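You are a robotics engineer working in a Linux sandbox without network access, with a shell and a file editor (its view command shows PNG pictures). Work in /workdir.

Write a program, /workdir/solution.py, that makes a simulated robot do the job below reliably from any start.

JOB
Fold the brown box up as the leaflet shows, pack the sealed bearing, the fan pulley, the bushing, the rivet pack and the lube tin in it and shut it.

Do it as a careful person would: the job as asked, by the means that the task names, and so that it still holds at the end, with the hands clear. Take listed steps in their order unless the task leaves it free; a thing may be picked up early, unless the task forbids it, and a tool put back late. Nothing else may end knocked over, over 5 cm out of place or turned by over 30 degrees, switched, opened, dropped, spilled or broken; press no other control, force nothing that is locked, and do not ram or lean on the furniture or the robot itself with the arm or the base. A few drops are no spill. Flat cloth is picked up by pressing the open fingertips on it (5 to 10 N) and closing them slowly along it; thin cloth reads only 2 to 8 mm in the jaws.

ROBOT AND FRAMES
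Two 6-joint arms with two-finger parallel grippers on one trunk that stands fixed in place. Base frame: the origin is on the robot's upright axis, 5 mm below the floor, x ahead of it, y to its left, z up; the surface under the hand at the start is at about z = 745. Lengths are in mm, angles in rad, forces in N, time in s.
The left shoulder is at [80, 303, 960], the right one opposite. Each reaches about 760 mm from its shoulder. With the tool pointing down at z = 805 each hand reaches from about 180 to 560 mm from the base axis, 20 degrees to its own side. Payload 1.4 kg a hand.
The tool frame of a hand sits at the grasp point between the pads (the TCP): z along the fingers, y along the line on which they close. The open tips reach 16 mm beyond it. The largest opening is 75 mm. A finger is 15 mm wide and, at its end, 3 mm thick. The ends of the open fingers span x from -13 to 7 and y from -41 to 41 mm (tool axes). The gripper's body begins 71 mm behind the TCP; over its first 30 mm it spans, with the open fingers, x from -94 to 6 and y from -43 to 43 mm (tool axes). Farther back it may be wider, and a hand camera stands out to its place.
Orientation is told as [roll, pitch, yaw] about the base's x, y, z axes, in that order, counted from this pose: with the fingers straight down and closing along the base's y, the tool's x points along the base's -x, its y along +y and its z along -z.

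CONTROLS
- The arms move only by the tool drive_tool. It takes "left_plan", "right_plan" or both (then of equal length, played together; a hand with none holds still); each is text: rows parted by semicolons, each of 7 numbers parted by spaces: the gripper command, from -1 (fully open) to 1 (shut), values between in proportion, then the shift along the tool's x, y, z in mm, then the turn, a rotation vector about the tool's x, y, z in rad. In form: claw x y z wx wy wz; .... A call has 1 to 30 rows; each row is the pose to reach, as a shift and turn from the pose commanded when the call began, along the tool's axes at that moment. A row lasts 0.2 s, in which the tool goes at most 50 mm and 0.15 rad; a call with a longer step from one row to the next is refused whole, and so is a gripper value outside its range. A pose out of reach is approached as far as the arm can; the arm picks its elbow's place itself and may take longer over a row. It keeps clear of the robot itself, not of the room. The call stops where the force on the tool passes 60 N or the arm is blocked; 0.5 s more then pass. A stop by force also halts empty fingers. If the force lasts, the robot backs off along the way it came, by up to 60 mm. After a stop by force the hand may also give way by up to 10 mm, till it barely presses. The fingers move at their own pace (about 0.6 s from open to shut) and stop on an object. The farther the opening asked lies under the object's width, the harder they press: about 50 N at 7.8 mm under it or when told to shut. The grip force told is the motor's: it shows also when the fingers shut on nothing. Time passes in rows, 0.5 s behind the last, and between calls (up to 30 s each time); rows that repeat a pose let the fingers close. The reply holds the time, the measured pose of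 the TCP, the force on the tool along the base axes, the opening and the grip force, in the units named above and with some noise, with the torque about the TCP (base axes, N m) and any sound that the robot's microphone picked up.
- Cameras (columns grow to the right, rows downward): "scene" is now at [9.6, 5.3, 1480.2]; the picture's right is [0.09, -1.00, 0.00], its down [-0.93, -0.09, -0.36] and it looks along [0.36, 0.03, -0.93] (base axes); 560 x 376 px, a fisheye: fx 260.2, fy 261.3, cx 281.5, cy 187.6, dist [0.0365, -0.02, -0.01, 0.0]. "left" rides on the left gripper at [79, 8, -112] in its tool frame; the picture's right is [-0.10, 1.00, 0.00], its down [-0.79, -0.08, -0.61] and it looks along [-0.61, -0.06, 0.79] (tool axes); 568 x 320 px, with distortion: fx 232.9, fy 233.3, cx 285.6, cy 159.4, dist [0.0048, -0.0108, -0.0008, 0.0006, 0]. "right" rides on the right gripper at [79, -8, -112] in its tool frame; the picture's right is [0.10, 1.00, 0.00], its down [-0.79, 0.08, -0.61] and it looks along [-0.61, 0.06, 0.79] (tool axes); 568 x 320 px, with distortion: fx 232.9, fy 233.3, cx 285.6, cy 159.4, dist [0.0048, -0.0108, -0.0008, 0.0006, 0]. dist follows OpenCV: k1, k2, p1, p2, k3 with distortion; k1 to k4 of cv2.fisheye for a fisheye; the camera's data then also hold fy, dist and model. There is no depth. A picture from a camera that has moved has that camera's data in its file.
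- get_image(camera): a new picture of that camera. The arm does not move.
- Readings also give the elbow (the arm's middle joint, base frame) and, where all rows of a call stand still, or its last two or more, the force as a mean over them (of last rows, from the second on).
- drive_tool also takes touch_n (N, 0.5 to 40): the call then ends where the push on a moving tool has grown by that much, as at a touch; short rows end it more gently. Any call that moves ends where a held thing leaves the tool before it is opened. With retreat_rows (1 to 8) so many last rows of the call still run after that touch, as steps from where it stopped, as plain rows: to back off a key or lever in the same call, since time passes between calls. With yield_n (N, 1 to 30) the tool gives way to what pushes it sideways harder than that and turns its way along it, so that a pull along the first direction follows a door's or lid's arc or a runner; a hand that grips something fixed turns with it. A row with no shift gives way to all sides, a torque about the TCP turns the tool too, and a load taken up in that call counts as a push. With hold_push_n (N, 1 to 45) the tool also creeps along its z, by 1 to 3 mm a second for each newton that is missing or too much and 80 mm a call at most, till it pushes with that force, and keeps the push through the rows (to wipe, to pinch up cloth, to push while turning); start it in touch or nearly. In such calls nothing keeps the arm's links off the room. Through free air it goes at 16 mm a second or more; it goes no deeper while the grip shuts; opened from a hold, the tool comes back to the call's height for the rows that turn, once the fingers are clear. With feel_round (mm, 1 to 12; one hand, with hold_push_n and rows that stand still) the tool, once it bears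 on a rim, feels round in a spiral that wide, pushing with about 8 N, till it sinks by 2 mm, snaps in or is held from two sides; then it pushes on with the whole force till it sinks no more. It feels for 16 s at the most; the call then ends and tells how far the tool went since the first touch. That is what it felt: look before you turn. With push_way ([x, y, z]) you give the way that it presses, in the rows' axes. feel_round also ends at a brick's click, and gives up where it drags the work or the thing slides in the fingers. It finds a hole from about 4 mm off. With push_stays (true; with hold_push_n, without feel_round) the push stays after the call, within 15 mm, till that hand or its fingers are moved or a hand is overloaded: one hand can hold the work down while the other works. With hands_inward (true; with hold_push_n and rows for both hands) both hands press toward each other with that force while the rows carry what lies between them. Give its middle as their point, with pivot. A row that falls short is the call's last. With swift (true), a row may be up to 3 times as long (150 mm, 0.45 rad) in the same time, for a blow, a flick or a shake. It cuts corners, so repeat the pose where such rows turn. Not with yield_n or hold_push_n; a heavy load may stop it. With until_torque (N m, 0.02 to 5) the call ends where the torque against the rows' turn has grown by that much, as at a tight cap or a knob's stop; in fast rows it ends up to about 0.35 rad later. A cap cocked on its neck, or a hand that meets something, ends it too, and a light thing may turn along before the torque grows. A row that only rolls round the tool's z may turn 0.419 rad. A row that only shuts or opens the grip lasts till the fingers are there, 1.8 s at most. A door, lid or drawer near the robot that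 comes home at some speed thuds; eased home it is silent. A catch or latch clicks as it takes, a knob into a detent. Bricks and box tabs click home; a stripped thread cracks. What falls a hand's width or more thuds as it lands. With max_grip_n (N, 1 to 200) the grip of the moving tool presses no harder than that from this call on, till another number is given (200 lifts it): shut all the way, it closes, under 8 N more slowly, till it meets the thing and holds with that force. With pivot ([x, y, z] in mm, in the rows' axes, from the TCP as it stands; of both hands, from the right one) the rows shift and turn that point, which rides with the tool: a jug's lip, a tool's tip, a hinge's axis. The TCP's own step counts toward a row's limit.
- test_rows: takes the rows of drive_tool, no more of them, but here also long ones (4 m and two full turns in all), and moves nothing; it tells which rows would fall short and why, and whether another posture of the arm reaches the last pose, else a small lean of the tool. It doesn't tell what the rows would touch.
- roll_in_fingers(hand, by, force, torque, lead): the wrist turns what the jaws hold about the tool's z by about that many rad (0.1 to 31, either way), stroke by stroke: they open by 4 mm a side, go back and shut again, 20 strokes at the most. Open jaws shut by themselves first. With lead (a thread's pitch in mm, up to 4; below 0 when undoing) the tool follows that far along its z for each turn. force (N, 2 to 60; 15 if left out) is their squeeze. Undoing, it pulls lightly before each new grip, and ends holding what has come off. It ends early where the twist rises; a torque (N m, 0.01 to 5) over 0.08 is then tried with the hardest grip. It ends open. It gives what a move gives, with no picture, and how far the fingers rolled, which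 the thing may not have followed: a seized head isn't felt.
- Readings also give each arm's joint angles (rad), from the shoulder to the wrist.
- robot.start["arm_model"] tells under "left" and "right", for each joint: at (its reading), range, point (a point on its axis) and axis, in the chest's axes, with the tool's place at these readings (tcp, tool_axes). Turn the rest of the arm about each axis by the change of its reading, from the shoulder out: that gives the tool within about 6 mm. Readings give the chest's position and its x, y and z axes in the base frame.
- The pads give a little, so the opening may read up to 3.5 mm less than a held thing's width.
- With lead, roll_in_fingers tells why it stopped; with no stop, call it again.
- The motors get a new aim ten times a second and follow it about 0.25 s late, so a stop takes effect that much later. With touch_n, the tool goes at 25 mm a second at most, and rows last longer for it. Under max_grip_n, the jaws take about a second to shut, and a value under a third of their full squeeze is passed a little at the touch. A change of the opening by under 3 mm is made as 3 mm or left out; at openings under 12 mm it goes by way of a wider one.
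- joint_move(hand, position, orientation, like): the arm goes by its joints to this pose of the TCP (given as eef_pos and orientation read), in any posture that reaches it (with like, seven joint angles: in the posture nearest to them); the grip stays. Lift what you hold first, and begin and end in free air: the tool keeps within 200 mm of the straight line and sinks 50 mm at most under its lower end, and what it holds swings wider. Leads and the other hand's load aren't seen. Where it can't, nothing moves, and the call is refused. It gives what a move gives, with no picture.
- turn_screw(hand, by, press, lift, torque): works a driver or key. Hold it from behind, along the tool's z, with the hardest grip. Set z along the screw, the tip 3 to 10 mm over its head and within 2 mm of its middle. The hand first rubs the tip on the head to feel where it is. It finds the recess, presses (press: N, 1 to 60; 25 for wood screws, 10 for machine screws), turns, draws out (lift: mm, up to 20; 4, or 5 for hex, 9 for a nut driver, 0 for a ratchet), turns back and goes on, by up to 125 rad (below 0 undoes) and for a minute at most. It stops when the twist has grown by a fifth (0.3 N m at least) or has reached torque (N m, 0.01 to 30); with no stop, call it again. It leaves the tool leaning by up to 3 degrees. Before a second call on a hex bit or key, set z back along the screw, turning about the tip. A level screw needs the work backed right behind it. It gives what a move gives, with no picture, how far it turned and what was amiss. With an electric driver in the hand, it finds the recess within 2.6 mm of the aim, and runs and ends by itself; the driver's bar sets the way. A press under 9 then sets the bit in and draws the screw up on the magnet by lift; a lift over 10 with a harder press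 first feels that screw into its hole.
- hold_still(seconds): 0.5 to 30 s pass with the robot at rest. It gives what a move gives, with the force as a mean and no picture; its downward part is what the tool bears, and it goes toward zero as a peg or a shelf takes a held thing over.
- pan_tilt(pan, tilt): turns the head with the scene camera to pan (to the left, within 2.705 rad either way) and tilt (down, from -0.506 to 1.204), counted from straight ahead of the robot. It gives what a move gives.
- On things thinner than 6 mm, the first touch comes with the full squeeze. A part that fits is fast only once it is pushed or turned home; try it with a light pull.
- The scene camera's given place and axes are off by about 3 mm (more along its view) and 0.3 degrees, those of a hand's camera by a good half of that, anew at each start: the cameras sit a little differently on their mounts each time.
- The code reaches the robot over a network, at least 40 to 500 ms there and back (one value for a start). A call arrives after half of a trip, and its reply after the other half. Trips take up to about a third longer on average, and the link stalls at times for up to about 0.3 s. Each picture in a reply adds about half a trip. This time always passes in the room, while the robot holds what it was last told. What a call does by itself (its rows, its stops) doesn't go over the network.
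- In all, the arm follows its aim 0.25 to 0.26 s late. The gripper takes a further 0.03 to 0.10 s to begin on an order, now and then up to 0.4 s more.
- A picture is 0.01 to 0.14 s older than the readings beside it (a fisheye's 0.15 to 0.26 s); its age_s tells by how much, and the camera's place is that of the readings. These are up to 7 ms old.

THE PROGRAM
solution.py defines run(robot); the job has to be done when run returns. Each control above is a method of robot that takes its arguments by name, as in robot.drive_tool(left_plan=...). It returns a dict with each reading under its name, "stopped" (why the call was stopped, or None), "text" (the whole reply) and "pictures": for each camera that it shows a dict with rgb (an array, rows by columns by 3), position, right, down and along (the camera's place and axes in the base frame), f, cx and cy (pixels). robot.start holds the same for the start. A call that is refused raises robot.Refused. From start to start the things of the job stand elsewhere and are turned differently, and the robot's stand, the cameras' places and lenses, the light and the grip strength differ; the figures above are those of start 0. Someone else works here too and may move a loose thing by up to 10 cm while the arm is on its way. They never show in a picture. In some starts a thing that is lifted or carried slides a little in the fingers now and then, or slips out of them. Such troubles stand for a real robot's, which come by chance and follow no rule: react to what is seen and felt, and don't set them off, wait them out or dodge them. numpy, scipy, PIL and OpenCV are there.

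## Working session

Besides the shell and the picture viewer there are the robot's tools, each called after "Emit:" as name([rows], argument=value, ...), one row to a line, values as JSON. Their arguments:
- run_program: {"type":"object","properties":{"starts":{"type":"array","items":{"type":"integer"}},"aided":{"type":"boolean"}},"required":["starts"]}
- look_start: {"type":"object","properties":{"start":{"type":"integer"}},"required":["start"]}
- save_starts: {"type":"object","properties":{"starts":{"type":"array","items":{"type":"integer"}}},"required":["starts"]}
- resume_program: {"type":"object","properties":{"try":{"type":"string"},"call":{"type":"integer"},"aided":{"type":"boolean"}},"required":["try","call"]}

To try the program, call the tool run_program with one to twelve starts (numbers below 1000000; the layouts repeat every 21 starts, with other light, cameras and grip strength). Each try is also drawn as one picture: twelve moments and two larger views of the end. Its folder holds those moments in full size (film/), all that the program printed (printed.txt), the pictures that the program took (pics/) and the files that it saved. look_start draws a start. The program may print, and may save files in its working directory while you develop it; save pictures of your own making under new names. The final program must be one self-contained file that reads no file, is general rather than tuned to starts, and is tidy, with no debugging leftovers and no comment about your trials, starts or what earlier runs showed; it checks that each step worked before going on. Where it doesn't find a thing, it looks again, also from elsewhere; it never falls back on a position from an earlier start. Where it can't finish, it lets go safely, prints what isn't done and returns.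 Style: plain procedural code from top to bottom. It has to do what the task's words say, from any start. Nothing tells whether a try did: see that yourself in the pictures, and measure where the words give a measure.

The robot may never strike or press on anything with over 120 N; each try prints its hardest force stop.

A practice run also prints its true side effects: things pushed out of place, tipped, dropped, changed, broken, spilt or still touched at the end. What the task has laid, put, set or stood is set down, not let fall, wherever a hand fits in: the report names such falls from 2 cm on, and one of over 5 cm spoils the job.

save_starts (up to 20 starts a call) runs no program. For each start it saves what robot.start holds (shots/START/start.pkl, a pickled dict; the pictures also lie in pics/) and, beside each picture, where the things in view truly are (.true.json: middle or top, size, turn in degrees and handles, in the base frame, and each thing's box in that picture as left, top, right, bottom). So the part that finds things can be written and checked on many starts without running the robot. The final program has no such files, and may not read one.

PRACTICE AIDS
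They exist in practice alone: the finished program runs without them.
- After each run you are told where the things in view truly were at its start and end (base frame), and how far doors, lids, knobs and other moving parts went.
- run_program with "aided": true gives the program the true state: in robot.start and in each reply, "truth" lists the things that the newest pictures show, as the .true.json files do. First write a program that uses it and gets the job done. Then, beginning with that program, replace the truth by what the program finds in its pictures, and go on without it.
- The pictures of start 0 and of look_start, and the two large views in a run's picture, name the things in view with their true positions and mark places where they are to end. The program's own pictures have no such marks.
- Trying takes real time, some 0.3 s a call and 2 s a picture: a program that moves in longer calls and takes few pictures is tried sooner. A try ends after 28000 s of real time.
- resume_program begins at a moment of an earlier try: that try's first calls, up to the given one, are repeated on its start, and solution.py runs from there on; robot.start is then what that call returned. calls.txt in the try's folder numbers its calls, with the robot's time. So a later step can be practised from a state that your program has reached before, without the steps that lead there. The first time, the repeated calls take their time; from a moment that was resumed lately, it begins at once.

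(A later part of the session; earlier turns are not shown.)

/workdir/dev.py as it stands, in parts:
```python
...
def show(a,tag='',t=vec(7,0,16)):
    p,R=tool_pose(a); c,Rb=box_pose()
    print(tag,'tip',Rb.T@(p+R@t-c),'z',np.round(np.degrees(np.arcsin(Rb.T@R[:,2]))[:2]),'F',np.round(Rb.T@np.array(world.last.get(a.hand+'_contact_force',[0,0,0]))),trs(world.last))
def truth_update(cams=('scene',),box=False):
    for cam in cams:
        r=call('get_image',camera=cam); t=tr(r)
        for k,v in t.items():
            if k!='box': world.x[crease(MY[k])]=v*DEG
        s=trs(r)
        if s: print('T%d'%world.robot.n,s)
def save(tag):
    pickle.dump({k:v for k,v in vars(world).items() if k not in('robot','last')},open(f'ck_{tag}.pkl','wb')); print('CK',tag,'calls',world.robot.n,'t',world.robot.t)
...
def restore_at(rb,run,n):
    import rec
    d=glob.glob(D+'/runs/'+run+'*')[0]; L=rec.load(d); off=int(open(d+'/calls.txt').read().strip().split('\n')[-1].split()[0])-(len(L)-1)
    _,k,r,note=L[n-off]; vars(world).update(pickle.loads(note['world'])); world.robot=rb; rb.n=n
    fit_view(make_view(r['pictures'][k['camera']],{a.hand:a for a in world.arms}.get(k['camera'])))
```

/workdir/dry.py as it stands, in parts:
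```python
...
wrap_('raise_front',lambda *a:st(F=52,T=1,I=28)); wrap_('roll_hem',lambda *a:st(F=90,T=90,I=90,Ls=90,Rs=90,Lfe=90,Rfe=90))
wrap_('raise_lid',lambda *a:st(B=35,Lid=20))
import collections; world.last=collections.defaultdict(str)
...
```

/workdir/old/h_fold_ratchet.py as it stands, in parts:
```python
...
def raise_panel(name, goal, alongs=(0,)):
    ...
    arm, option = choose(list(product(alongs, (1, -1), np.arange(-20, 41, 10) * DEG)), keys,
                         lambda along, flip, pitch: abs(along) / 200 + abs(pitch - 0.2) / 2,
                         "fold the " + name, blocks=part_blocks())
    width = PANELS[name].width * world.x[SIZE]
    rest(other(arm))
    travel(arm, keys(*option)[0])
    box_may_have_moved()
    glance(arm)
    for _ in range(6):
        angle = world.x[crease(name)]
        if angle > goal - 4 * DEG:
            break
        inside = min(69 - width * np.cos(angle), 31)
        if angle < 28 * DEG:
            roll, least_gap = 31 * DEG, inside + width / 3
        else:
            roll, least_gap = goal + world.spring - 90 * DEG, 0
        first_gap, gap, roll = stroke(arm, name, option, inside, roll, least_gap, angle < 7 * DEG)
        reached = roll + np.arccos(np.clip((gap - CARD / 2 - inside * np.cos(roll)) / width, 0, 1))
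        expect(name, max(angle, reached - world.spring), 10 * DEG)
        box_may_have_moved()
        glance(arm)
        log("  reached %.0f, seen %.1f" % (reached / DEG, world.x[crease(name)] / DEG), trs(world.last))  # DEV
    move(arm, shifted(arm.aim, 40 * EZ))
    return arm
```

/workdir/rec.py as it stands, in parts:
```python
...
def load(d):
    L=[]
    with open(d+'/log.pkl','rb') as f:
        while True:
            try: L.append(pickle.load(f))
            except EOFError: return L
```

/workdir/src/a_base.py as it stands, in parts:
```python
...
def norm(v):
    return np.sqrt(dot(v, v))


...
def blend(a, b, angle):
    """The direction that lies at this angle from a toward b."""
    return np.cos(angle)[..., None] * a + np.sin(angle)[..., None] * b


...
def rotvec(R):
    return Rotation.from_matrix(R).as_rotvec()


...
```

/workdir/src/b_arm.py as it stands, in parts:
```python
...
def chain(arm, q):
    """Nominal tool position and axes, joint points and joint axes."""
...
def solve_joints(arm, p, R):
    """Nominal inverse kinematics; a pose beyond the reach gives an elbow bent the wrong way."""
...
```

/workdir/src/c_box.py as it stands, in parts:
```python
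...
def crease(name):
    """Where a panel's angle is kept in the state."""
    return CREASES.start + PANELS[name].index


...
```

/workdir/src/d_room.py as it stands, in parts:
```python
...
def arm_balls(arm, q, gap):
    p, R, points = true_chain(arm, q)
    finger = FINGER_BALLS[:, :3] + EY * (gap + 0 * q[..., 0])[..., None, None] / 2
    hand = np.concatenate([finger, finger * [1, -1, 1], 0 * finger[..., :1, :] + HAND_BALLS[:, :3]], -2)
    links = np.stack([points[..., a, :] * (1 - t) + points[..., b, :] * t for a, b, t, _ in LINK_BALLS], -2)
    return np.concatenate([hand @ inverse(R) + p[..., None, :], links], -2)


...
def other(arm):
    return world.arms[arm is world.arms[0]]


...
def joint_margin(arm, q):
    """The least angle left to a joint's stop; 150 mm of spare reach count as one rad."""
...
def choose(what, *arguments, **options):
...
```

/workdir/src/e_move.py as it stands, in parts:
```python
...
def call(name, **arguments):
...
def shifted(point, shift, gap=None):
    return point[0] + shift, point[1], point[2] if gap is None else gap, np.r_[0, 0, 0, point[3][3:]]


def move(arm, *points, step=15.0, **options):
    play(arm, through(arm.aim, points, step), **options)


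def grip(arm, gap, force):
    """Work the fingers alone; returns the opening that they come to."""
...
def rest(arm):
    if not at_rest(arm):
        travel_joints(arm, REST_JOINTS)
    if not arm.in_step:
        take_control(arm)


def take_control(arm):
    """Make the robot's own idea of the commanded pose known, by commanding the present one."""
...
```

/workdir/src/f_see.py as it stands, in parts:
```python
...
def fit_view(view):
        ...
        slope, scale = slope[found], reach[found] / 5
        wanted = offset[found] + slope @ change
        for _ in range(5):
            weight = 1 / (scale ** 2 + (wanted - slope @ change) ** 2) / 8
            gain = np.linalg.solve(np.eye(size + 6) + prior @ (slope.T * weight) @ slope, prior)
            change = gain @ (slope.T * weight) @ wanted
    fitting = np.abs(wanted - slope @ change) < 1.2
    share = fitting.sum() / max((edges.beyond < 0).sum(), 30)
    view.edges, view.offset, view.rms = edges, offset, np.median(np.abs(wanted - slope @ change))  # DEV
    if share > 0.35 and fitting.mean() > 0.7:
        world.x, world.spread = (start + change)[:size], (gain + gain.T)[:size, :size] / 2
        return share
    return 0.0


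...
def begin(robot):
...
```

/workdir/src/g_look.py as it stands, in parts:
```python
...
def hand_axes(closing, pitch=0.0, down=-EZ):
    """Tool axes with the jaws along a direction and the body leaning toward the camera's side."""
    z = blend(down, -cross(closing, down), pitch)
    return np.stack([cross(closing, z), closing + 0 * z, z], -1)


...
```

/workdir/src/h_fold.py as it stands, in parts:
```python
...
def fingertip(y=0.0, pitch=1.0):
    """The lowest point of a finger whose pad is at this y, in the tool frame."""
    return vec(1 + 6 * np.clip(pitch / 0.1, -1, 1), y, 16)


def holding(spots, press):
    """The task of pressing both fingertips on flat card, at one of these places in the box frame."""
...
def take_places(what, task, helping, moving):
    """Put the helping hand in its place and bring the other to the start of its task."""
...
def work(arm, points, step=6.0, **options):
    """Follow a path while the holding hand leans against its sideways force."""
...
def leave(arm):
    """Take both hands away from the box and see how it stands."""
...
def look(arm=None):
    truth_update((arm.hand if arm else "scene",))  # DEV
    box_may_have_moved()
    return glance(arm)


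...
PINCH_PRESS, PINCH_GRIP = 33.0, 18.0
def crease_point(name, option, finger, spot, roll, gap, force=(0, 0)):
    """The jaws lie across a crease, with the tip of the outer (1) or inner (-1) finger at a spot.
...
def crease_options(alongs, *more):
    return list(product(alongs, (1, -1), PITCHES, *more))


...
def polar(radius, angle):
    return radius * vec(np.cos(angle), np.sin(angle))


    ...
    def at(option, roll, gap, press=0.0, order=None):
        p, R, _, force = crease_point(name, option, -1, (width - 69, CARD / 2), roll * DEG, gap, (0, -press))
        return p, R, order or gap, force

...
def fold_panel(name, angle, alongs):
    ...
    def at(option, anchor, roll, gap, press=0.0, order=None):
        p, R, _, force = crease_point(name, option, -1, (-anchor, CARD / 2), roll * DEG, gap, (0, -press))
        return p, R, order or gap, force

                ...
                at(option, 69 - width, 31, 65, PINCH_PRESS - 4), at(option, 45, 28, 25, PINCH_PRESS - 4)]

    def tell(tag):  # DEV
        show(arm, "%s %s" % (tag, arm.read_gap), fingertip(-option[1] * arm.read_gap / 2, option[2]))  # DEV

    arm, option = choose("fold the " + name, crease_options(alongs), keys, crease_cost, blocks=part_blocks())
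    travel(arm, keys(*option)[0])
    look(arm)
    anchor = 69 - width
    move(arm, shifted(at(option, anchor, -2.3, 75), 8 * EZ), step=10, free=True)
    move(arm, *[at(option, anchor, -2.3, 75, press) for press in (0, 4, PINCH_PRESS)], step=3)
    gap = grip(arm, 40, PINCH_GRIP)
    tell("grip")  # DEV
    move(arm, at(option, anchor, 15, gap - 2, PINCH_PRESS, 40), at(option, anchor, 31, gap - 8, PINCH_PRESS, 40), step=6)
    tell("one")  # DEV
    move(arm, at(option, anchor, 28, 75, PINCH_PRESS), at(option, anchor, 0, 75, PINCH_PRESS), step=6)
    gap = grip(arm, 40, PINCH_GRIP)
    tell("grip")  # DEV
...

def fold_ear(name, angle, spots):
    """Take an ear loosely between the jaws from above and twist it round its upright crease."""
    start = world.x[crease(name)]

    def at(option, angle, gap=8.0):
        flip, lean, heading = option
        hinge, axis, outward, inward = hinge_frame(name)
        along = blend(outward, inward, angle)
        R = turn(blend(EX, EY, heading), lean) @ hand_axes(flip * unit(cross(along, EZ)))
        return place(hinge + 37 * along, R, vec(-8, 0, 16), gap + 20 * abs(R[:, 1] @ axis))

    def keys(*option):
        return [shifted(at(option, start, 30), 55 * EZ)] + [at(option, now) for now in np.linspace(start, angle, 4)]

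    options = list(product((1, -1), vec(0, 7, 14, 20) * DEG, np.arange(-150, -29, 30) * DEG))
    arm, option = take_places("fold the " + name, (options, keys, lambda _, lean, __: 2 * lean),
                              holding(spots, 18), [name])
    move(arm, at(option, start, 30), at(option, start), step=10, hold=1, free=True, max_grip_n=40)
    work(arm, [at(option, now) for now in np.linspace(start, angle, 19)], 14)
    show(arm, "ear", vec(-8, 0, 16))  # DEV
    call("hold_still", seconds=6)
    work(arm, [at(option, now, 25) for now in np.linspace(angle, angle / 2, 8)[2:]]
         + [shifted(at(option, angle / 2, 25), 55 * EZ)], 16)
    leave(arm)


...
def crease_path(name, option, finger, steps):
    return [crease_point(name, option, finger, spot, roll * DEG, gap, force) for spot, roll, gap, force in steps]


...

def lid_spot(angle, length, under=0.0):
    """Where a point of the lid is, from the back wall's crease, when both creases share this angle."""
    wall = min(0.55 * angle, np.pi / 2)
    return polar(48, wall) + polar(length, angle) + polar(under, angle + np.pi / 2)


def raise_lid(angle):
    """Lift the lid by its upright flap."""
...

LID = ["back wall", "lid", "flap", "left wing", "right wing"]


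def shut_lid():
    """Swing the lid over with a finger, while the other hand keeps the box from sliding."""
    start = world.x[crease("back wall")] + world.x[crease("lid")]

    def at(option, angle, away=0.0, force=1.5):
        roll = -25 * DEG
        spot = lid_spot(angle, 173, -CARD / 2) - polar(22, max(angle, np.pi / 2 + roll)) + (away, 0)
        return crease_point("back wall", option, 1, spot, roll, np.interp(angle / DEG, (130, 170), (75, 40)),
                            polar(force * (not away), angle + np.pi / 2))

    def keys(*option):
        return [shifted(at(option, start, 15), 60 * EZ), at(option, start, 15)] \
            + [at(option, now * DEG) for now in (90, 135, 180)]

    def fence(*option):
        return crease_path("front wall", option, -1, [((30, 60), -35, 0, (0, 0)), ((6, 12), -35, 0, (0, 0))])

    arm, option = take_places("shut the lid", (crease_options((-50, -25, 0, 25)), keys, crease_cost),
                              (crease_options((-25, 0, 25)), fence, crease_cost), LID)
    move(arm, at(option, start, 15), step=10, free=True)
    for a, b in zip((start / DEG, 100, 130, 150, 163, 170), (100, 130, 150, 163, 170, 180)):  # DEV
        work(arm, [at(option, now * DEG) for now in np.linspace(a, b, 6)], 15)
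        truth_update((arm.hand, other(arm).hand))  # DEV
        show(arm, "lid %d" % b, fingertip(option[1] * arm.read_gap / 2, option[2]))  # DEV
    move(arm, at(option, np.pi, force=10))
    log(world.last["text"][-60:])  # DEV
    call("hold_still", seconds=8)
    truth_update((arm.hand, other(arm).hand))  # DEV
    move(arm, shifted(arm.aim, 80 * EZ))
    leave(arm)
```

Emit:
resume_program(try="026_start18", call=236, aided=true)

```text
start 18: the program ran to its end; ended at 607 s after 26 calls; force stops 0; side effects: none; picture: runs/027_start18/film.png
truly, at the start (base frame, mm): brown box middle [380.0, -100.0, 742.0], turned 5.0 degrees; sealed bearing middle [631.0, -260.0, 748.0], turned 115.0 degrees; brown box inside top [380.0, -98.0, 743.0], turned 5.0 degrees; fan pulley middle [410.0, -363.0, 751.0], turned 34.0 degrees; bushing middle [295.0, -346.0, 749.0], turned -121.0 degrees; rivet pack middle [462.0, 314.0, 750.0], turned -128.0 degrees; lube tin middle [443.0, 445.0, 750.0], turned -180.0 degrees; brown box wall top middle [393.0, -243.0, 742.0], turned to -0.0 degrees (shut 90.0, open 0.0); brown box inner wall middle [395.0, -270.0, 742.0], turned to 0.0 degrees (shut 90.0, open 0.0); brown box lid middle [361.0, 125.0, 742.0], turned to 0.0 degrees (shut 90.0, open 0.0); brown box front wall middle [390.0, -216.0, 742.0], turned to -0.0 degrees (shut 90.0, open 0.0); brown box back wall middle [371.0, 15.0, 742.0], turned to -0.0 degrees (shut 90.0, open 0.0); brown box left lid wing middle [246.0, 119.0, 742.0], turned to 0.0 degrees (shut 90.0, open 0.0); brown box left front ear middle [265.0, -228.0, 742.0], turned to -0.0 degrees (shut 90.0, open 0.0); brown box left back ear middle [246.0, 4.0, 742.0], turned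 to 0.0 degrees (shut 90.0, open 0.0); brown box lid flap middle [352.0, 231.0, 742.0], turned to 0.0 degrees (shut 90.0, open 0.0)
truly, at the end (base frame, mm): brown box middle [402.0, -94.0, 742.0], turned 5.0 degrees; sealed bearing middle [631.0, -260.0, 748.0], turned 115.0 degrees; brown box inside top [402.0, -92.0, 743.0], turned 5.0 degrees; fan pulley middle [410.0, -363.0, 751.0], turned 34.0 degrees; bushing middle [295.0, -346.0, 749.0], turned -121.0 degrees; rivet pack middle [462.0, 314.0, 750.0], turned -128.0 degrees; brown box lid flap middle [374.0, 237.0, 742.0], turned to 0.1 degrees (shut 90.0, open 0.0); brown box left lid wing middle [267.0, 125.0, 742.0], turned to 0.1 degrees (shut 90.0, open 0.0); brown box wall top middle [409.0, -182.0, 790.0], turned to 84.7 degrees (shut 90.0, open 0.0); brown box left side middle [301.0, -103.0, 766.0], turned to 89.6 degrees (shut 90.0, open 0.0); brown box front wall middle [410.0, -186.0, 766.0], turned to 89.4 degrees (shut 90.0, open 0.0); brown box inner wall middle [409.0, -179.0, 767.0], turned to 94.4 degrees (shut 90.0, open 0.0); brown box lid middle [383.0, 131.0, 742.0], turned to 0.0 degrees (shut 90.0, open 0.0); brown box left back ear middle [319.0, -5.0, 766.0], turned to 74.1 degrees (shut 90.0, open 0.0); brown box right lid wing middle [495.0, 144.0, 753.0], turned to 35.5 degrees (shut 90.0, open 0.0); brown box back wall middle [392.0, 21.0, 742.0], turned to -0.0 degrees (shut 90.0, open 0.0)
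truly, parts that move: brown box wall top turns from 90 (shut) to 0 (open) degrees: -0 at the start, -0 to 93.8 on the way, 84.7 at the end; brown box inner wall turns from 90 (shut) to 0 (open) degrees: 0 at the start, 0 to 123 on the way, 94.4 at the end; brown box lid turns from 90 (shut) to 0 (open) degrees: 0 at the start, 0 to 0 on the way, 0 at the end; brown box front wall turns from 90 (shut) to 0 (open) degrees: -0 at the start, -0 to 90.8 on the way, 89.4 at the end; brown box back wall turns from 90 (shut) to 0 (open) degrees: -0 at the start, -0 to 1 on the way, -0 at the end; brown box left lid wing turns from 90 (shut) to 0 (open) degrees: 0 at the start, 0 to 0.1 on the way, 0.1 at the end; brown box left front ear turns from 90 (shut) to 0 (open) degrees: -0 at the start, -0 to 92 on the way, 89.6 at the end; brown box left back ear turns from 90 (shut) to 0 (open) degrees: 0 at the start, 0 to 74.1 on the way, 74.1 at the end
choose fold the right wing left [0.0, 1.0, 0.17] 0.65
T238 Lbe=74 Rbe=74 Rs=90 box=(441,-88,742,2,0)
grip 72.0 tip [ 63.6 242.4  -5.2] z [-3. -8.] F [-4.  2. 32.] 
one 61.7 tip [ 60.8 240.9  -0.4] z [ 29. -10.] F [ 0. -1. 26.] Rw=58 box=(437,-87,742,2,0)
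grip 66.2 tip [ 62.4 242.7  -4. ] z [ -2. -10.] F [-1.  1. 31.] Rw=26
two 46.4 tip [ 67.6 241.1  -2.3] z [ 24. -10.] F [ 4. -0. 22.] Rw=69 box=(434,-88,742,2,0)
T249 Rw=35 box=(429,-89,742,2,0)
three 35.2 tip [ 63.1 238.7   0.5] z [ 28. -11.] F [ 4. -1. 24.] Rw=64 box=(408,-93,742,5,0)
four 37.2 18.3 29.9 tip [ 64.6 238.7   1.8] z [ 29. -11.] F [ 4.  0. 24.] box=(405,-94,742,5,0)
held 29.8 tip [ 64.5 238.7   1.9] z [ 29. -11.] F [ 4. -1. 25.] 
T258 Rw=36 box=(402,-94,742,5,0)
  return _methods._mean(a, axis=axis, dtype=dtype,
  ret = ret.dtype.type(ret / rcount)
glance left 0.0 [0. 0. 0. 0.]
T261 F=89 I=94 Lfe=90 Ls=90 T=85
EXC Failed('no arm has room to fold the left wing') ['run:5', 'fold_panel:160', 'choose:151']
```

```bash
cd /workdir && python - <<'E'
s=open('src/h_fold.py').read()
a=s.index('    anchor = 69 - width\n'); b=s.index('def fold_ear')
s=s[:a]+'''    for _ in range(6):
        start = world.x[crease(name)]
        anchor, last = min(69 - width * np.cos(start), 48), width * np.cos(start) < 29
        move(arm, shifted(at(option, anchor, 0, 75), 45 * EZ), shifted(at(option, anchor, -2.3, 75), 8 * EZ),
             step=10, free=True)
        move(arm, *[at(option, anchor, -2.3, 75, press) for press in (0, 4, PINCH_PRESS)], step=3)
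        flat = anchor * np.cos(31 * DEG) + 3
        gap = grip(arm, 40, PINCH_GRIP if start < 15 * DEG else 10)
        tell("grip")  # DEV
        rolls = np.linspace(5, 31, 7) * DEG
        gaps = anchor * np.cos(rolls) + np.sqrt(np.maximum(width ** 2 - (width * np.sin(start) + anchor * np.sin(rolls)) ** 2, 25))
        move(arm, *[at(option, anchor, roll / DEG, now, PINCH_PRESS, max(now - 8, flat)) for roll, now in zip(rolls, gaps)], step=8)
        tell("roll %.0f %.0f" % (anchor, gaps[-1]))  # DEV
        if last:
            gap = (anchor * np.sin(angle) + CARD / 2 * (1 + np.cos(angle))) / np.sin(angle - 31 * DEG)
            move(arm, at(option, anchor, 31, gap, PINCH_PRESS, gap - 2), step=3, hold=2, max_grip_n=25)
            tell("last %.1f" % gap)  # DEV
        call("hold_still", seconds=7 if last else 2)
        tell("held")  # DEV
        move(arm, at(option, anchor, 28, 75, 20), at(option, anchor, 20, 75, 3),
             shifted(at(option, anchor, 15, 75), 6 * EZ), step=5)
        move(arm, shifted(at(option, anchor, 15, 75), 50 * EZ), free=True)
        look(arm)
        if last:
            break
    leave(arm)


'''+s[b:]
open('src/h_fold.py','w').write(s)
s=open('src/f_see.py').read()
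s=s.replace("view.edges, view.offset, view.rms = edges, offset, np.median(np.abs(wanted - slope @ change))","view.edges, view.offset = edges, offset")
open('src/f_see.py','w').write(s)
E
timeout 100 python dry.py
```

```text
choose fold the right wing left [0.0, 1.0, 0.17] 0.65
   cpu 0.3
choose fold the left wing left [0.0, -1.0, 0.17] 0.69
   cpu 0.3
choose fold the flap left [-25.0, 1.0, 0.17] 0.84
   cpu 0.2
CK flap 114 258
```

Emit:
resume_program(try="026_start18", call=236, aided=true)

```text
start 18: the program ran to its end; ended at 738 s after 102 calls; force stops 0; side effects: none; picture: runs/028_start18/film.png
truly, at the start (base frame, mm): brown box middle [380.0, -100.0, 742.0], turned 5.0 degrees; sealed bearing middle [631.0, -260.0, 748.0], turned 115.0 degrees; brown box inside top [380.0, -98.0, 743.0], turned 5.0 degrees; fan pulley middle [410.0, -363.0, 751.0], turned 34.0 degrees; bushing middle [295.0, -346.0, 749.0], turned -121.0 degrees; rivet pack middle [462.0, 314.0, 750.0], turned -128.0 degrees; lube tin middle [443.0, 445.0, 750.0], turned -180.0 degrees; brown box wall top middle [393.0, -243.0, 742.0], turned to -0.0 degrees (shut 90.0, open 0.0); brown box inner wall middle [395.0, -270.0, 742.0], turned to 0.0 degrees (shut 90.0, open 0.0); brown box lid middle [361.0, 125.0, 742.0], turned to 0.0 degrees (shut 90.0, open 0.0); brown box front wall middle [390.0, -216.0, 742.0], turned to -0.0 degrees (shut 90.0, open 0.0); brown box back wall middle [371.0, 15.0, 742.0], turned to -0.0 degrees (shut 90.0, open 0.0); brown box left lid wing middle [246.0, 119.0, 742.0], turned to 0.0 degrees (shut 90.0, open 0.0); brown box left front ear middle [265.0, -228.0, 742.0], turned to -0.0 degrees (shut 90.0, open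 0.0); brown box left back ear middle [246.0, 4.0, 742.0], turned to 0.0 degrees (shut 90.0, open 0.0); brown box lid flap middle [352.0, 231.0, 742.0], turned to 0.0 degrees (shut 90.0, open 0.0)
truly, at the end (base frame, mm): brown box middle [419.0, -80.0, 742.0], turned 0.0 degrees; sealed bearing middle [631.0, -260.0, 748.0], turned 115.0 degrees; brown box inside top [419.0, -79.0, 743.0], turned 0.0 degrees; fan pulley middle [410.0, -363.0, 751.0], turned 34.0 degrees; bushing middle [295.0, -346.0, 749.0], turned -121.0 degrees; rivet pack middle [462.0, 314.0, 750.0], turned -128.0 degrees; lube tin middle [443.0, 445.0, 750.0], turned -180.0 degrees; brown box left lid wing middle [322.0, 148.0, 760.0], turned to 93.5 degrees (shut 90.0, open 0.0); brown box lid flap middle [417.0, 228.0, 761.0], turned to 101.2 degrees (shut 90.0, open 0.0); brown box wall top middle [420.0, -169.0, 790.0], turned to 84.7 degrees (shut 90.0, open 0.0); brown box front wall middle [420.0, -172.0, 766.0], turned to 89.4 degrees (shut 90.0, open 0.0); brown box left side middle [318.0, -81.0, 766.0], turned to 89.6 degrees (shut 90.0, open 0.0); brown box inner wall middle [420.0, -165.0, 767.0], turned to 94.4 degrees (shut 90.0, open 0.0); brown box lid middle [418.0, 146.0, 742.0], turned to 0.0 degrees (shut 90.0, open 0.0); brown box left back ear middle [343.0, 15.0, 766.0], turned to 74.1 degrees (shut 90.0, open 0.0); brown box right lid wing middle [513.0, 150.0, 760.0], turned to 94.9 degrees (shut 90.0, open 0.0)
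truly, parts that move: brown box wall top turns from 90 (shut) to 0 (open) degrees: -0 at the start, -0 to 84.7 on the way, 84.7 at the end; brown box inner wall turns from 90 (shut) to 0 (open) degrees: 0 at the start, 0 to 94.4 on the way, 94.4 at the end; brown box lid turns from 90 (shut) to 0 (open) degrees: 0 at the start, 0 to 0.1 on the way, 0 at the end; brown box front wall turns from 90 (shut) to 0 (open) degrees: -0 at the start, -0 to 89.4 on the way, 89.4 at the end; brown box back wall turns from 90 (shut) to 0 (open) degrees: -0 at the start, -0.1 to -0 on the way, -0 at the end; brown box left lid wing turns from 90 (shut) to 0 (open) degrees: 0 at the start, 0 to 158 on the way, 93.5 at the end; brown box left front ear turns from 90 (shut) to 0 (open) degrees: -0 at the start, -0 to -0 on the way, -0 at the end; brown box left back ear turns from 90 (shut) to 0 (open) degrees: 0 at the start, 0 to 74.1 on the way, 74.1 at the end
433,-89,742,1,0)
grip 71.7 tip [ 62.1 241.7  -5.2] z [-2. -9.] F [-0.  1. 32.] 
roll 34 47 53.0 tip [ 45.6 243.1  -4.6] z [ 27. -10.] F [-1.  0. 29.] Rw=87 box=(420,-87,742,1,0)
held 52.3 tip [ 45.8 243.2  -4.4] z [28. -9.] F [-1.  0. 27.] 
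T256 Rw=47 box=(433,-89,742,0,0)
grip 68.8 tip [ 56.3 241.5  -5. ] z [ -2. -10.] F [-5.  2. 30.] 
roll 43 41 41.0 tip [ 33.6 244.7  -4.4] z [26. -9.] F [-0. -1. 29.] Rw=114 box=(413,-86,742,0,0)
last 20.1 18.3 tip [ 38.1 246.3  -4.4] z [27. -9.] F [-1. -0. 28.] Rw=160 box=(416,-85,742,0,0)
held 18.2 tip [ 38.2 246.3  -4.5] z [27. -9.] F [-1. -1. 27.] 
T266 Rw=95 box=(426,-89,742,-1,0)
T269 F=89 I=94 Ls=90 T=85
choose fold the left wing left [0.0, -1.0, 0.17] 0.67
grip 65.0 tip [-77.  240.8  -4.4] z [  2. -10.] F [ 2. -1. 32.] box=(423,-88,742,0,0)
roll 30 61 55.6 tip [-75.2 243.4   0.5] z [-32. -10.] F [-1. -1. 25.] Lw=58
held 55.5 tip [-75.7 243.2   0.5] z [-32. -10.] F [-3.  0. 25.] 
T281 Lw=29
grip 65.8 tip [-70.7 241.1  -4.5] z [  1. -10.] F [ 2.  1. 31.] box=(419,-88,742,0,0)
roll 35 43 42.7 tip [-68.8 242.6   0.2] z [-32. -10.] F [-3. -1. 24.] Lw=98
held 33.5 tip [-70.  242.2   0.3] z [-32. -10.] F [-3.  1. 22.] Lw=111
T290 Lw=59
grip 59.3 tip [-60.5 240.   -4.7] z [  2. -10.] F [ 1. -1. 31.] Lw=68 box=(414,-87,742,0,0)
roll 48 46 44.9 tip [-55.1 241.1   0. ] z [-32. -10.] F [-4. -1. 24.] Lw=114 box=(418,-87,742,0,0)
last 22.7 19.8 tip [-57.1 241.3   0.6] z [-32.  -9.] F [-2. -2. 21.] Lw=158
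held 19.8 tip [-57.1 241.3   0.6] z [-32.  -9.] F [-2. -1. 21.] 
T300 Lw=94 box=(424,-85,742,1,0)
choose fold the flap left [-25.0, 1.0, 0.17] 0.86
grip 67.0 tip [-28.7 288.7  -5. ] z [10. -2.] F [-1. -2. 28.] box=(423,-81,742,1,0)
roll 29 62 55.7 tip [-25.5 289.1   0.5] z [10. 32.] F [ 1.  1. 27.] Fl=59
held 56.0 tip [-25.6 289.2  -0.1] z [10. 32.] F [ 1.  1. 27.] 
T315 Fl=30
grip 66.5 tip [-26.9 283.6  -5. ] z [10. -2.] F [ 1. -4. 30.] 
roll 34 44 34.9 tip [-24.1 284.7  -0.2] z [10. 31.] F [ 2.  1. 26.] Fl=110 box=(423,-78,742,1,0)
held 34.8 tip [-24.1 284.8  -0.2] z [10. 31.] F [ 1.  2. 26.] 
T324 Fl=61 box=(421,-81,742,1,0)
grip 57.6 tip [-28.6 270.2  -4.8] z [10. -3.] F [ 1. -1. 28.] Fl=72 box=(420,-75,742,0,0)
roll 48 46 44.3 tip [-25.5 267.8  -0.2] z [ 9. 30.] F [-1.  3. 30.] Fl=115 box=(421,-78,742,1,0)
last 14.7 11.1 tip [-25.6 271.   -0.1] z [ 9. 30.] F [ 2.  6. 29.] Fl=170 box=(422,-75,742,1,0)
held 11.0 tip [-25.6 271.   -0.1] z [ 9. 30.] F [ 0.  3. 29.] 
T334 Fl=101 box=(419,-80,742,0,0)
CK flap calls 338 t 737.3
```

```bash
cd /workdir
cat > exp.py <<'E'
from dev import *
def run(rb):
    restore_at(rb,'028',338); L,R=world.arms
    raise_lid(100*DEG); save('raised')
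    shut_lid(); save('shut')
E
timeout 100 python dry.py
```

```text
Traceback (most recent call last):
  File "/workdir/dry.py", line 33, in <module>
    exp.run(Fake())
    ~~~~~~~^^^^^^^^
  File "/workdir/exp.py", line 4, in run
    raise_lid(100*DEG); save('raised')
    ~~~~~~~~~^^^^^^^^^
  File "/workdir/dry.py", line 24, in h
    t=time.time(); r=o(*a,**k); g(*a); print('   cpu %.1f'%(time.time()-t)); return r
                     ~^^^^^^^^
  File "/workdir/src/h_fold.py", line 330, in raise_lid
    arm, option = take_places("raise the lid", (crease_options((-25, 0, 25)), keys, crease_cost),
                  ~~~~~~~~~~~^^^^^^^^^^^^^^^^^^^^^^^^^^^^^^^^^^^^^^^^^^^^^^^^^^^^^^^^^^^^^^^^^^^^
  File "/workdir/src/h_fold.py", line 45, in take_places
    arm, option, help_option = choose_pair(what, task, helping, moving)
                               ~~~~~~~~~~~^^^^^^^^^^^^^^^^^^^^^^^^^^^^^
  File "/workdir/src/h_fold.py", line 37, in choose_pair
    raise Failed("the arms have no room to " + what)
dev.Failed: the arms have no room to raise the lid
```

```bash
cd /workdir && python - <<'E'
s=open('src/h_fold.py').read()
a=s.index('def lid_spot')
s=s[:a]+'''LID = ["back wall", "lid", "flap", "left wing", "right wing"]


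def lid_spot(angle, length, under=0.0):
    """Where a point of the lid is, from the back wall's crease, when the lid has this slope."""
    wall = min(max(0.6 * angle, angle - 12 * DEG), np.pi / 2)
    return polar(48, wall) + polar(length, angle) + polar(under, angle + np.pi / 2)


def lift_lid(angle):
    """Lift the lid by its upright flap."""
    flap = world.x[crease("flap")]

    def at(option, angle, gap):
        roll = 0.7 * angle + flap - 96 * DEG
        return crease_point("back wall", option, 0, lid_spot(angle, 173) + polar(16, roll + np.pi / 2), roll, gap)

    def keys(*option):
        return [shifted(at(option, 0, 30), 55 * EZ), at(option, 0, 30), at(option, angle, 0)]

    spots = {(x, y): abs(x) / 200 for x in (-30, 0, 30) for y in (-30, 0, 30)}
    arm, option = take_places("lift the lid", (crease_options((-25, 0, 25)), keys, crease_cost),
                              holding(spots, 15), LID)
    move(arm, at(option, 0, 30), step=10, free=True)
    grip(arm, 0, 20)
    work(arm, [at(option, now, 0) for now in np.linspace(0, angle, 10)], 15)
    call("hold_still", seconds=6)
    truth_update((arm.hand, other(arm).hand))  # DEV
    work(arm, [at(option, now, 0) for now in np.linspace(angle, 0.55 * angle, 5)], 15)
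    grip(arm, 40, 20)
    move(arm, shifted(arm.aim, -50 * arm.aim[1][:, 2]))
    leave(arm)


def shut_lid():
    """Swing the lid over with a finger, while the other hand keeps the box from sliding."""
    start = world.x[crease("back wall")] + world.x[crease("lid")]

    def at(option, angle, away=0.0, force=1.5):
        roll = np.interp(angle / DEG, (30, 80), (-45, -25)) * DEG
        spot = lid_spot(angle, 173, -CARD / 2) - polar(25, max(angle, np.pi / 2 + roll)) + (away, 0)
        return crease_point("back wall", option, 1, spot, roll, np.interp(angle / DEG, (130, 170), (75, 40)),
                            (not away) * (polar(force, angle + np.pi / 2) - (angle > 2, 0)))

    def keys(*option):
        return [shifted(at(option, start, 35), 40 * EZ), at(option, start, 15)] \\
            + [at(option, now * DEG) for now in (90, 120)]

    def fence(*option):
        return crease_path("front wall", option, -1, [((30, 70), -35, 0, (0, 0)), ((4, 30), -35, 0, (0, 0))])

    spots = {(x, y): abs(x) / 200 for x in (-30, 0, 30) for y in (-30, -15)}
    arm, option = take_places("shut the lid", (crease_options((-50, -25, 0, 25)), keys, crease_cost),
                              holding(spots, 15), LID)
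    move(arm, at(option, start, 15), step=10, free=True)
    for a, b in zip((start / DEG, 60, 90, 105, 120, 135, 150, 163, 170), (60, 90, 105, 120, 135, 150, 163, 170, 180)):  # DEV
        work(arm, [at(option, now * DEG) for now in np.linspace(a, b, 6)], 15)
        truth_update((arm.hand, other(arm).hand))  # DEV
        show(arm, "lid %d" % b, fingertip(option[1] * arm.read_gap / 2, option[2]))  # DEV
        if b == 120:
            helper = other(arm)
            _, how = choose("fence", crease_options((-25, 0, 25)), fence, crease_cost, [helper])
            move(helper, shifted(helper.aim, 0), shifted(helper.aim, 70 * EZ), *fence(*how))
    move(arm, at(option, np.pi, force=15))
    call("hold_still", seconds=8)
    truth_update((arm.hand, other(arm).hand))  # DEV
    move(arm, shifted(arm.aim, 80 * EZ))
    leave(arm)
'''
open('src/h_fold.py','w').write(s)
E
sed -i 's/raise_lid(100/lift_lid(50/' exp.py; sed -i "s/wrap_('raise_lid',lambda \*a:st(B=35,Lid=20))/wrap_('lift_lid',lambda *a:st(B=24,Lid=3))/" dry.py; timeout 100 python dry.py
```

```text
pair lift the lid left [0.0, 1.0, 0.52] [0.0, 0.0, 2.62, 0.26] 0.81
   cpu 0.2
CK raised 12 32Traceback (most recent call last):
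  File "/workdir/dry.py", line 33, in <module>
    exp.run(Fake())
    ~~~~~~~^^^^^^^^
  File "/workdir/exp.py", line 5, in run
    shut_lid(); save('shut')
    ~~~~~~~~^^
  File "/workdir/src/h_fold.py", line 363, in shut_lid
    arm, option = take_places("shut the lid", (crease_options((-50, -25, 0, 25)), keys, crease_cost),
                  ~~~~~~~~~~~^^^^^^^^^^^^^^^^^^^^^^^^^^^^^^^^^^^^^^^^^^^^^^^^^^^^^^^^^^^^^^^^^^^^^^^^
                              holding(spots, 15), LID)
                              ^^^^^^^^^^^^^^^^^^^^^^^^
  File "/workdir/src/h_fold.py", line 45, in take_places
    arm, option, help_option = choose_pair(what, task, helping, moving)
                               ~~~~~~~~~~~^^^^^^^^^^^^^^^^^^^^^^^^^^^^^
  File "/workdir/src/h_fold.py", line 37, in choose_pair
    raise Failed("the arms have no room to " + what)
dev.Failed: the arms have no room to shut the lid
```

```bash
cd /workdir && cp exp.py exp_lid.py && cat > exp.py <<'E'
from dev import *
def gapm(qs,gaps):
    a,b=[arm_balls(arm,q,g) for arm,q,g in zip(world.arms,qs,gaps)]
    return (norm(a[...,:,None,:]-b[...,None,:,:])-BALL_RADII[:,None]-BALL_RADII).min((-1,-2))
def run(rb):
    begin(rb); world.x[:60]=0
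    for a in world.arms: take_control(a)
    for a in world.arms: rest(a)
    rng=np.random.default_rng(0); out=[]
    while len(out)<700:
        c=rng.uniform((340,-120,790),(500,120,860)); goal=[]
        for a in world.arms:
            R=rot(rng.uniform(-.6,.6,3)*[1,1,0])@hand_axes(blend(EY,-EX,rng.uniform(-3.1,3.1)))
            goal.append(solve_joints(a,c+rng.uniform((-70,-50,0),(70,50,rng.choice([10,150]))),R))
        if min(joint_margin(a,q) for a,q in zip(world.arms,goal))<.1: continue
        t=np.linspace(0,1,200)[:,None]; path=lambda t:[a.command+(g-a.command)*t for a,g in zip(world.arms,goal)]
        gaps=rng.choice([5.,75.],2); d=gapm(path(t),gaps)
        if d.min()>25: continue
        t0=t[np.argmax(d<100),0]; t1=t[np.argmax(d<-25),0] if d.min()<-25 else 1
        ts=np.r_[np.linspace(0,t0,7)[1:],np.linspace(t0,t1,25)[1:]][:,None]; qs=path(ts); plans={}
        for a,q,g in zip(world.arms,qs,gaps):
            (p0,R0),(p,R)=chain(a,a.command)[:2],chain(a,q)[:2]
            plans[a.hand+'_plan']=";".join(" ".join("%.5f"%v for v in r) for r in np.c_[np.full(30,1-g/37.5),(p-p0)@R0,rotvec(R0.T@R)])
        try: r=rb.r.test_rows(**plans)['text']
        except rb.Refused as e: r='REF '+str(e)
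        out.append((qs,gaps,r))
    pickle.dump(out,open('guard.pkl','wb')); print(out[0][2][:500])
E
```

```text
(no output)
```

Emit:
run_program(starts=[18], aided=true)

```text
start 18: the program ran to its end; ended at 154 s after 704 calls; force stops 0; side effects: none; picture: runs/029_start18/film.png
truly, at the start (base frame, mm): brown box middle [380.0, -100.0, 742.0], turned 5.0 degrees; sealed bearing middle [631.0, -260.0, 748.0], turned 115.0 degrees; brown box inside top [380.0, -98.0, 743.0], turned 5.0 degrees; fan pulley middle [410.0, -363.0, 751.0], turned 34.0 degrees; bushing middle [295.0, -346.0, 749.0], turned -121.0 degrees; rivet pack middle [462.0, 314.0, 750.0], turned -128.0 degrees; lube tin middle [443.0, 445.0, 750.0], turned -180.0 degrees; brown box wall top middle [393.0, -243.0, 742.0], turned to -0.0 degrees (shut 90.0, open 0.0); brown box inner wall middle [395.0, -270.0, 742.0], turned to 0.0 degrees (shut 90.0, open 0.0); brown box lid middle [361.0, 125.0, 742.0], turned to 0.0 degrees (shut 90.0, open 0.0); brown box front wall middle [390.0, -216.0, 742.0], turned to -0.0 degrees (shut 90.0, open 0.0); brown box back wall middle [371.0, 15.0, 742.0], turned to -0.0 degrees (shut 90.0, open 0.0); brown box left lid wing middle [246.0, 119.0, 742.0], turned to 0.0 degrees (shut 90.0, open 0.0); brown box left front ear middle [265.0, -228.0, 742.0], turned to -0.0 degrees (shut 90.0, open 0.0); brown box left back ear middle [246.0, 4.0, 742.0], turned to 0.0 degrees (shut 90.0, open 0.0); brown box lid flap middle [352.0, 231.0, 742.0], turned to 0.0 degrees (shut 90.0, open 0.0)
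truly, at the end (base frame, mm): brown box middle [380.0, -100.0, 742.0], turned 5.0 degrees; sealed bearing middle [631.0, -260.0, 748.0], turned 115.0 degrees; brown box inside top [380.0, -98.0, 743.0], turned 5.0 degrees; fan pulley middle [410.0, -363.0, 751.0], turned 34.0 degrees; bushing middle [295.0, -346.0, 749.0], turned -121.0 degrees; rivet pack middle [462.0, 314.0, 750.0], turned -128.0 degrees; lube tin middle [443.0, 445.0, 750.0], turned -180.0 degrees; brown box left front ear middle [265.0, -228.0, 742.0], turned to -0.0 degrees (shut 90.0, open 0.0); brown box lid flap middle [352.0, 231.0, 742.0], turned to 0.0 degrees (shut 90.0, open 0.0); brown box left lid wing middle [246.0, 119.0, 742.0], turned to 0.0 degrees (shut 90.0, open 0.0); brown box inner wall middle [395.0, -270.0, 742.0], turned to 0.0 degrees (shut 90.0, open 0.0); brown box wall top middle [393.0, -243.0, 742.0], turned to -0.0 degrees (shut 90.0, open 0.0); brown box left side middle [255.0, -111.0, 742.0], turned to 0.0 degrees (shut 90.0, open 0.0); brown box front wall middle [390.0, -216.0, 742.0], turned to -0.0 degrees (shut 90.0, open 0.0); brown box lid middle [361.0, 125.0, 742.0], turned to 0.0 degrees (shut 90.0, open 0.0); brown box left back ear middle [246.0, 4.0, 742.0], turned to 0.0 degrees (shut 90.0, open 0.0)
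truly, parts that move: brown box wall top turns from 90 (shut) to 0 (open) degrees: -0 at the start, -0 to -0 on the way, -0 at the end; brown box inner wall turns from 90 (shut) to 0 (open) degrees: 0 at the start, 0 to 0 on the way, 0 at the end; brown box lid turns from 90 (shut) to 0 (open) degrees: 0 at the start, 0 to 0 on the way, 0 at the end; brown box front wall turns from 90 (shut) to 0 (open) degrees: -0 at the start, -0 to -0 on the way, -0 at the end; brown box back wall turns from 90 (shut) to 0 (open) degrees: -0 at the start, -0 to -0 on the way, -0 at the end; brown box left lid wing turns from 90 (shut) to 0 (open) degrees: 0 at the start, 0 to 0 on the way, 0 at the end; brown box left front ear turns from 90 (shut) to 0 (open) degrees: -0 at the start, -0 to -0 on the way, -0 at the end; brown box left back ear turns from 90 (shut) to 0 (open) degrees: 0 at the start, 0 to 0 on the way, 0 at the end
right hand would fall short: row 29 (row 29: the arm would meet the other arm; short by 4.0 mm and 0.0 rad; another posture of the arm reaches the last pose)
```

```bash
cd /workdir && cat > t9.py <<'E'
from dev import *
import collections
from scipy.optimize import least_squares
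class F: start=pickle.load(open('shots/18/start.pkl','rb'))
begin(F); world.x[:60]=0
D_=pickle.load(open('runs/029_start18/guard.pkl','rb'))
c=collections.Counter(); hit=[];free=[]
for qs,gaps,r in D_:
    rows=[(int(m[1]),m[2]) for m in re.finditer(r"\(row (\d+): ([^;]*)",r)]
    if not rows: c[r[:40]]+=1; free.append((np.array(qs)[:,6:],gaps)); continue
    n,why=min(rows); c[why[:40]]+=1
    if 'other arm' in why and n>6: hit.append((np.array(qs)[:,n-2],gaps))
print(c)
Q=np.array([h[0] for h in hit]);G=np.array([h[1] for h in hit])
B=[arm_balls(a,Q[:,k],G[:,k]) for k,a in enumerate(world.arms)]
dist=norm(B[0][:,:,None]-B[1][:,None])
for nm,r in(('ball',BALL_RADII),('guard',GUARD_RADII)):
    d=(dist-r[:,None]-r).min((1,2)); print(nm,len(d),np.percentile(d,[0,5,25,50,75,95,100]))
n=len(FINGER_BALLS)
full=lambda e:BALL_RADII+np.r_[e[:n],e]
def res(e):
    r=full(e); return np.r_[(dist-r[:,None]-r).min((1,2)),.05*e]
s=least_squares(res,np.zeros(len(BALL_RADII)-n),loss='soft_l1',f_scale=8)
print(s.x.round()); print(np.percentile(s.fun[:len(hit)],[0,5,25,50,75,95,100]))
E
python t9.py
```

```text
Counter({'every row is in reach': 546, 'the arm would meet the other arm': 153, "the arm would meet the robot's body": 1})
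ball 153 [-23.9 -19.5  -9.8  10.7  28.8  60.5  87.2]
guard 153 [-52.1 -33.2 -20.3  -0.6  19.7  48.   89.9]
[ 16.  -6.  -5. -18. -10. -13.  -9.  -8.  -4. -20. -18.  -4.  -9.  -3.  -5.  -3.  -8. -15. -36.  30.   2.  29.  -2. -33. -11.   0.   0.]
[-25.6 -15.8  -6.7  -0.9   8.9  33.3  61.4]
```

```bash
cd /workdir && cat >> t9.py <<'E'
d=(dist-BALL_RADII[:,None]-BALL_RADII)
for i in np.argsort(-d.min((1,2)))[:14]:
    a,b=np.unravel_index(d[i].argmin(),d[i].shape)
    (p0,R0),(p1,R1)=[chain(arm,Q[i,k])[:2] for k,arm in enumerate(world.arms)]
    print(round(d[i].min()),a,b,G[i],'R in L',((B[1][i,b]-p0)@R0).round(),'L in R',((B[0][i,a]-p1)@R1).round())
Qf=np.array([h[0] for h in free]);Gf=np.array([h[1] for h in free])
Bf=[arm_balls(a,Qf[:,k],Gf[:,k,None]) for k,a in enumerate(world.arms)]
df=np.array([(norm(x[:,:,None]-y[:,None])-BALL_RADII[:,None]-BALL_RADII).min() for x,y in zip(*Bf)]); print(np.percentile(df,[0,5,25,50,75,95,100]))
print([r[:400] for _,_,r in D_ if 'other arm' in r][3:6])
E
python t9.py | tail -16
```

```text
87 22 29 [5. 5.] R in L [ -60. -167.  -67.] L in R [ -32.  137. -220.]
83 28 23 [75.  5.] R in L [-106.  127. -171.] L in R [-100.  163.  -78.]
76 18 28 [5. 5.] R in L [   4. -157.  -90.] L in R [-159.  -69. -169.]
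76 23 5 [5. 5.] R in L [-156.   88. -108.] L in R [-60. 102.  15.]
75 18 28 [ 5. 75.] R in L [  -0. -156. -105.] L in R [-171.   38. -184.]
68 30 28 [5. 5.] R in L [-188.   18. -242.] L in R [ -87.  139. -196.]
67 22 23 [ 5. 75.] R in L [-150.  -98.  -68.] L in R [-165.   56. -138.]
61 28 23 [5. 5.] R in L [-112.   96. -151.] L in R [-103.  138. -106.]
60 17 28 [5. 5.] R in L [-182.  -63.  -57.] L in R [-149.  -36. -180.]
58 14 6 [ 5. 75.] R in L [-84. -40.  29.] L in R [  -3.  119. -108.]
58 17 28 [ 5. 75.] R in L [-139.  -60.   16.] L in R [-112.   76. -206.]
57 30 30 [5. 5.] R in L [-177.    5. -262.] L in R [ -50.  143. -237.]
54 28 7 [75. 75.] R in L [-143.   31. -151.] L in R [-42. 154. -94.]
53 8 1 [75. 75.] R in L [-64. 118. -95.] L in R [72. 37. -2.]
[-29.8 -28.4 -26.9 -25.7 -20.6   7.8  24.6]
['left hand would fall short: row 24 (row 24: the arm would meet the other arm; short by 4.0 mm and 0.0 rad; another posture of the arm reaches the last pose)', 'left hand would fall short: row 15 (row 15: the arm would meet the other arm; short by 4.0 mm and 0.0 rad; another posture of the arm reaches the last pose)', 'left hand would fall short: row 29 (row 29: the arm would meet the other arm; short by 5.0 mm and 0.017 rad; another posture of the arm reaches the last pose)']
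```

```bash
cd /workdir && cat > t9.py <<'E'
from dev import *
import collections
from scipy.optimize import least_squares
class F: start=pickle.load(open('shots/18/start.pkl','rb'))
begin(F); world.x[:60]=0
D_=pickle.load(open('runs/029_start18/guard.pkl','rb'))
hit=[];free=[]
for qs,gaps,r in D_:
  for k,h in enumerate(('left','right')):
    line=[l for l in r.split('\n') if l.startswith(h)]
    q=np.array(qs); q[1-k]=REST_JOINTS; g=gaps.copy(); g[:]=75
    if not line: free.append((q[:,6:],g)); continue
    m=re.search(r"\(row (\d+): ([^;]*)",line[0])
    if 'other arm' in m[2] and int(m[1])>6: hit.append((q[:,int(m[1])-2],g,k))
Q=np.array([h[0] for h in hit]);G=np.array([h[1] for h in hit])
B=[arm_balls(a,Q[:,k],G[:,k]) for k,a in enumerate(world.arms)]
d=norm(B[0][:,:,None]-B[1][:,None])-BALL_RADII[:,None]-BALL_RADII
print(np.percentile(d.min((1,2)),[0,5,25,50,75,95,100]))
Qf=np.array([h[0] for h in free]);Gf=np.array([h[1] for h in free])
Bf=[arm_balls(a,Qf[:,k],Gf[:,k,None]) for k,a in enumerate(world.arms)]
df=np.array([(norm(x[:,:,None]-y[:,None])-BALL_RADII[:,None]-BALL_RADII).min() for x,y in zip(*Bf)]); print(np.percentile(df,[0,1,5,25,50,75,95,100]))
c=collections.defaultdict(list)
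for i in range(len(d)):
    a,b=np.unravel_index(d[i].argmin(),d[i].shape); c[(int(a),int(b))[::1-2*hit[i][2]]].append(round(d[i].min()))
print({k:(len(v),min(v),max(v)) for k,v in sorted(c.items())})
E
python t9.py
```

```text
[113.7 156.7 206.8 245.9 274.2 325.7 383.7]
[ 82.8 120.6 152.4 211.8 255.  298.5 350.7 418.8]
{(6, 17): (6, 201, 345), (7, 17): (1, 214, 214), (8, 8): (6, 162, 282), (8, 16): (2, 228, 352), (8, 17): (14, 144, 369), (10, 8): (1, 273, 273), (15, 8): (6, 206, 283), (16, 8): (2, 163, 291), (17, 7): (1, 335, 335), (17, 8): (28, 114, 334), (17, 17): (4, 207, 239), (22, 8): (3, 180, 274), (22, 17): (4, 210, 274), (23, 8): (3, 225, 324), (23, 17): (2, 210, 281), (27, 6): (2, 153, 191), (27, 7): (7, 166, 274), (27, 8): (12, 149, 384), (27, 14): (1, 129, 129), (27, 15): (2, 249, 274), (27, 16): (11, 130, 327), (27, 17): (6, 179, 306), (28, 6): (1, 252, 252), (28, 8): (12, 197, 339), (28, 17): (6, 148, 276), (29, 17): (2, 186, 242), (30, 8): (9, 175, 309), (30, 17): (7, 141, 285)}
```

```bash
cd /workdir && cat > t9.py <<'E'
from dev import *
class F: start=pickle.load(open('shots/18/start.pkl','rb'))
begin(F); world.x[:60]=0
D_=pickle.load(open('runs/029_start18/guard.pkl','rb'))
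hit=[];free=[]
for qs,gaps,r in D_:
    rows=[(int(m[1]),m[2]) for m in re.finditer(r"\(row (\d+): ([^;]*)",r)]
    if not rows: free.append((np.array(qs)[:,6:],gaps)); continue
    n,why=min(rows)
    if 'other arm' in why and n>6: hit.append((np.array(qs)[:,n-2],gaps))
def pts(Q,G):
    o=[]
    for k,a in enumerate(world.arms): o.append(arm_balls(a,Q[:,k],G[:,k] if Q.ndim==3 else G[:,k,None]).astype('f4'))
    d=norm(o[0][...,:,None,:]-o[1][...,None,:,:]); return np.minimum(d,np.swapaxes(d,-1,-2))
H=pts(np.array([h[0] for h in hit]),np.array([h[1] for h in hit]))
Fr=pts(np.array([h[0] for h in free]),np.array([h[1] for h in free])).min(1)
lim=Fr.min(0); left=np.ones(len(H),bool)
for _ in range(12):
    c=(H[left]<lim).sum(0); a,b=np.unravel_index(c.argmax(),c.shape); m=left&(H[:,a,b]<lim[a,b])
    print(a,b,'lim',round(lim[a,b]),'radii',BALL_RADII[a]+BALL_RADII[b],c.max(),np.percentile(H[m,a,b],[0,50,100])); left&=~m
print(left.sum())
print((lim-BALL_RADII[:,None]-BALL_RADII)[24:34][:,[0,6,8,18,22,24,25,27,28,29,30,31,32]].round())
E
python t9.py
```

```text
11 11 lim 14 radii 12.0 3 [ 3.9 10.8 12.3]
4 16 lim 20 radii 22.0 2 [16.7 17.6 18.4]
1 1 lim 11 radii 12.0 1 [4.3 4.3 4.3]
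2 12 lim 9 radii 15.0 1 [8.6 8.6 8.6]
4 6 lim 7 radii 22.0 1 [6.1 6.1 6.1]
5 15 lim 10 radii 22.0 1 [9.4 9.4 9.4]
9 10 lim 5 radii 11.0 1 [5.2 5.2 5.2]
12 31 lim 124 radii 57.0 1 [120.5 120.5 120.5]
14 16 lim 8 radii 22.0 1 [7.4 7.4 7.4]Traceback (most recent call last):
  File "/workdir/t9.py", line 20, in <module>
    print(a,b,'lim',round(lim[a,b]),'radii',BALL_RADII[a]+BALL_RADII[b],c.max(),np.percentile(H[m,a,b],[0,50,100])); left&=~m
                                                                                ~~~~~~~~~~~~~^^^^^^^^^^^^^^^^^^^^^
    return _quantile_unchecked(
        a, q, axis, out, overwrite_input, method, keepdims, weights)
    return _ureduce(a,
                    func=_quantile_ureduce_func,
    ...<5 lines>...
                    overwrite_input=overwrite_input,
                    method=method)
    r = func(a, **kwargs)
    result = _quantile(arr,
                       quantiles=q,
    ...<2 lines>...
                       out=out,
                       weights=wgt)
    slices_having_nans = np.isnan(arr[-1, ...])
                                  ~~~^^^^^^^^^
IndexError: index -1 is out of bounds for axis 0 with size 0
```

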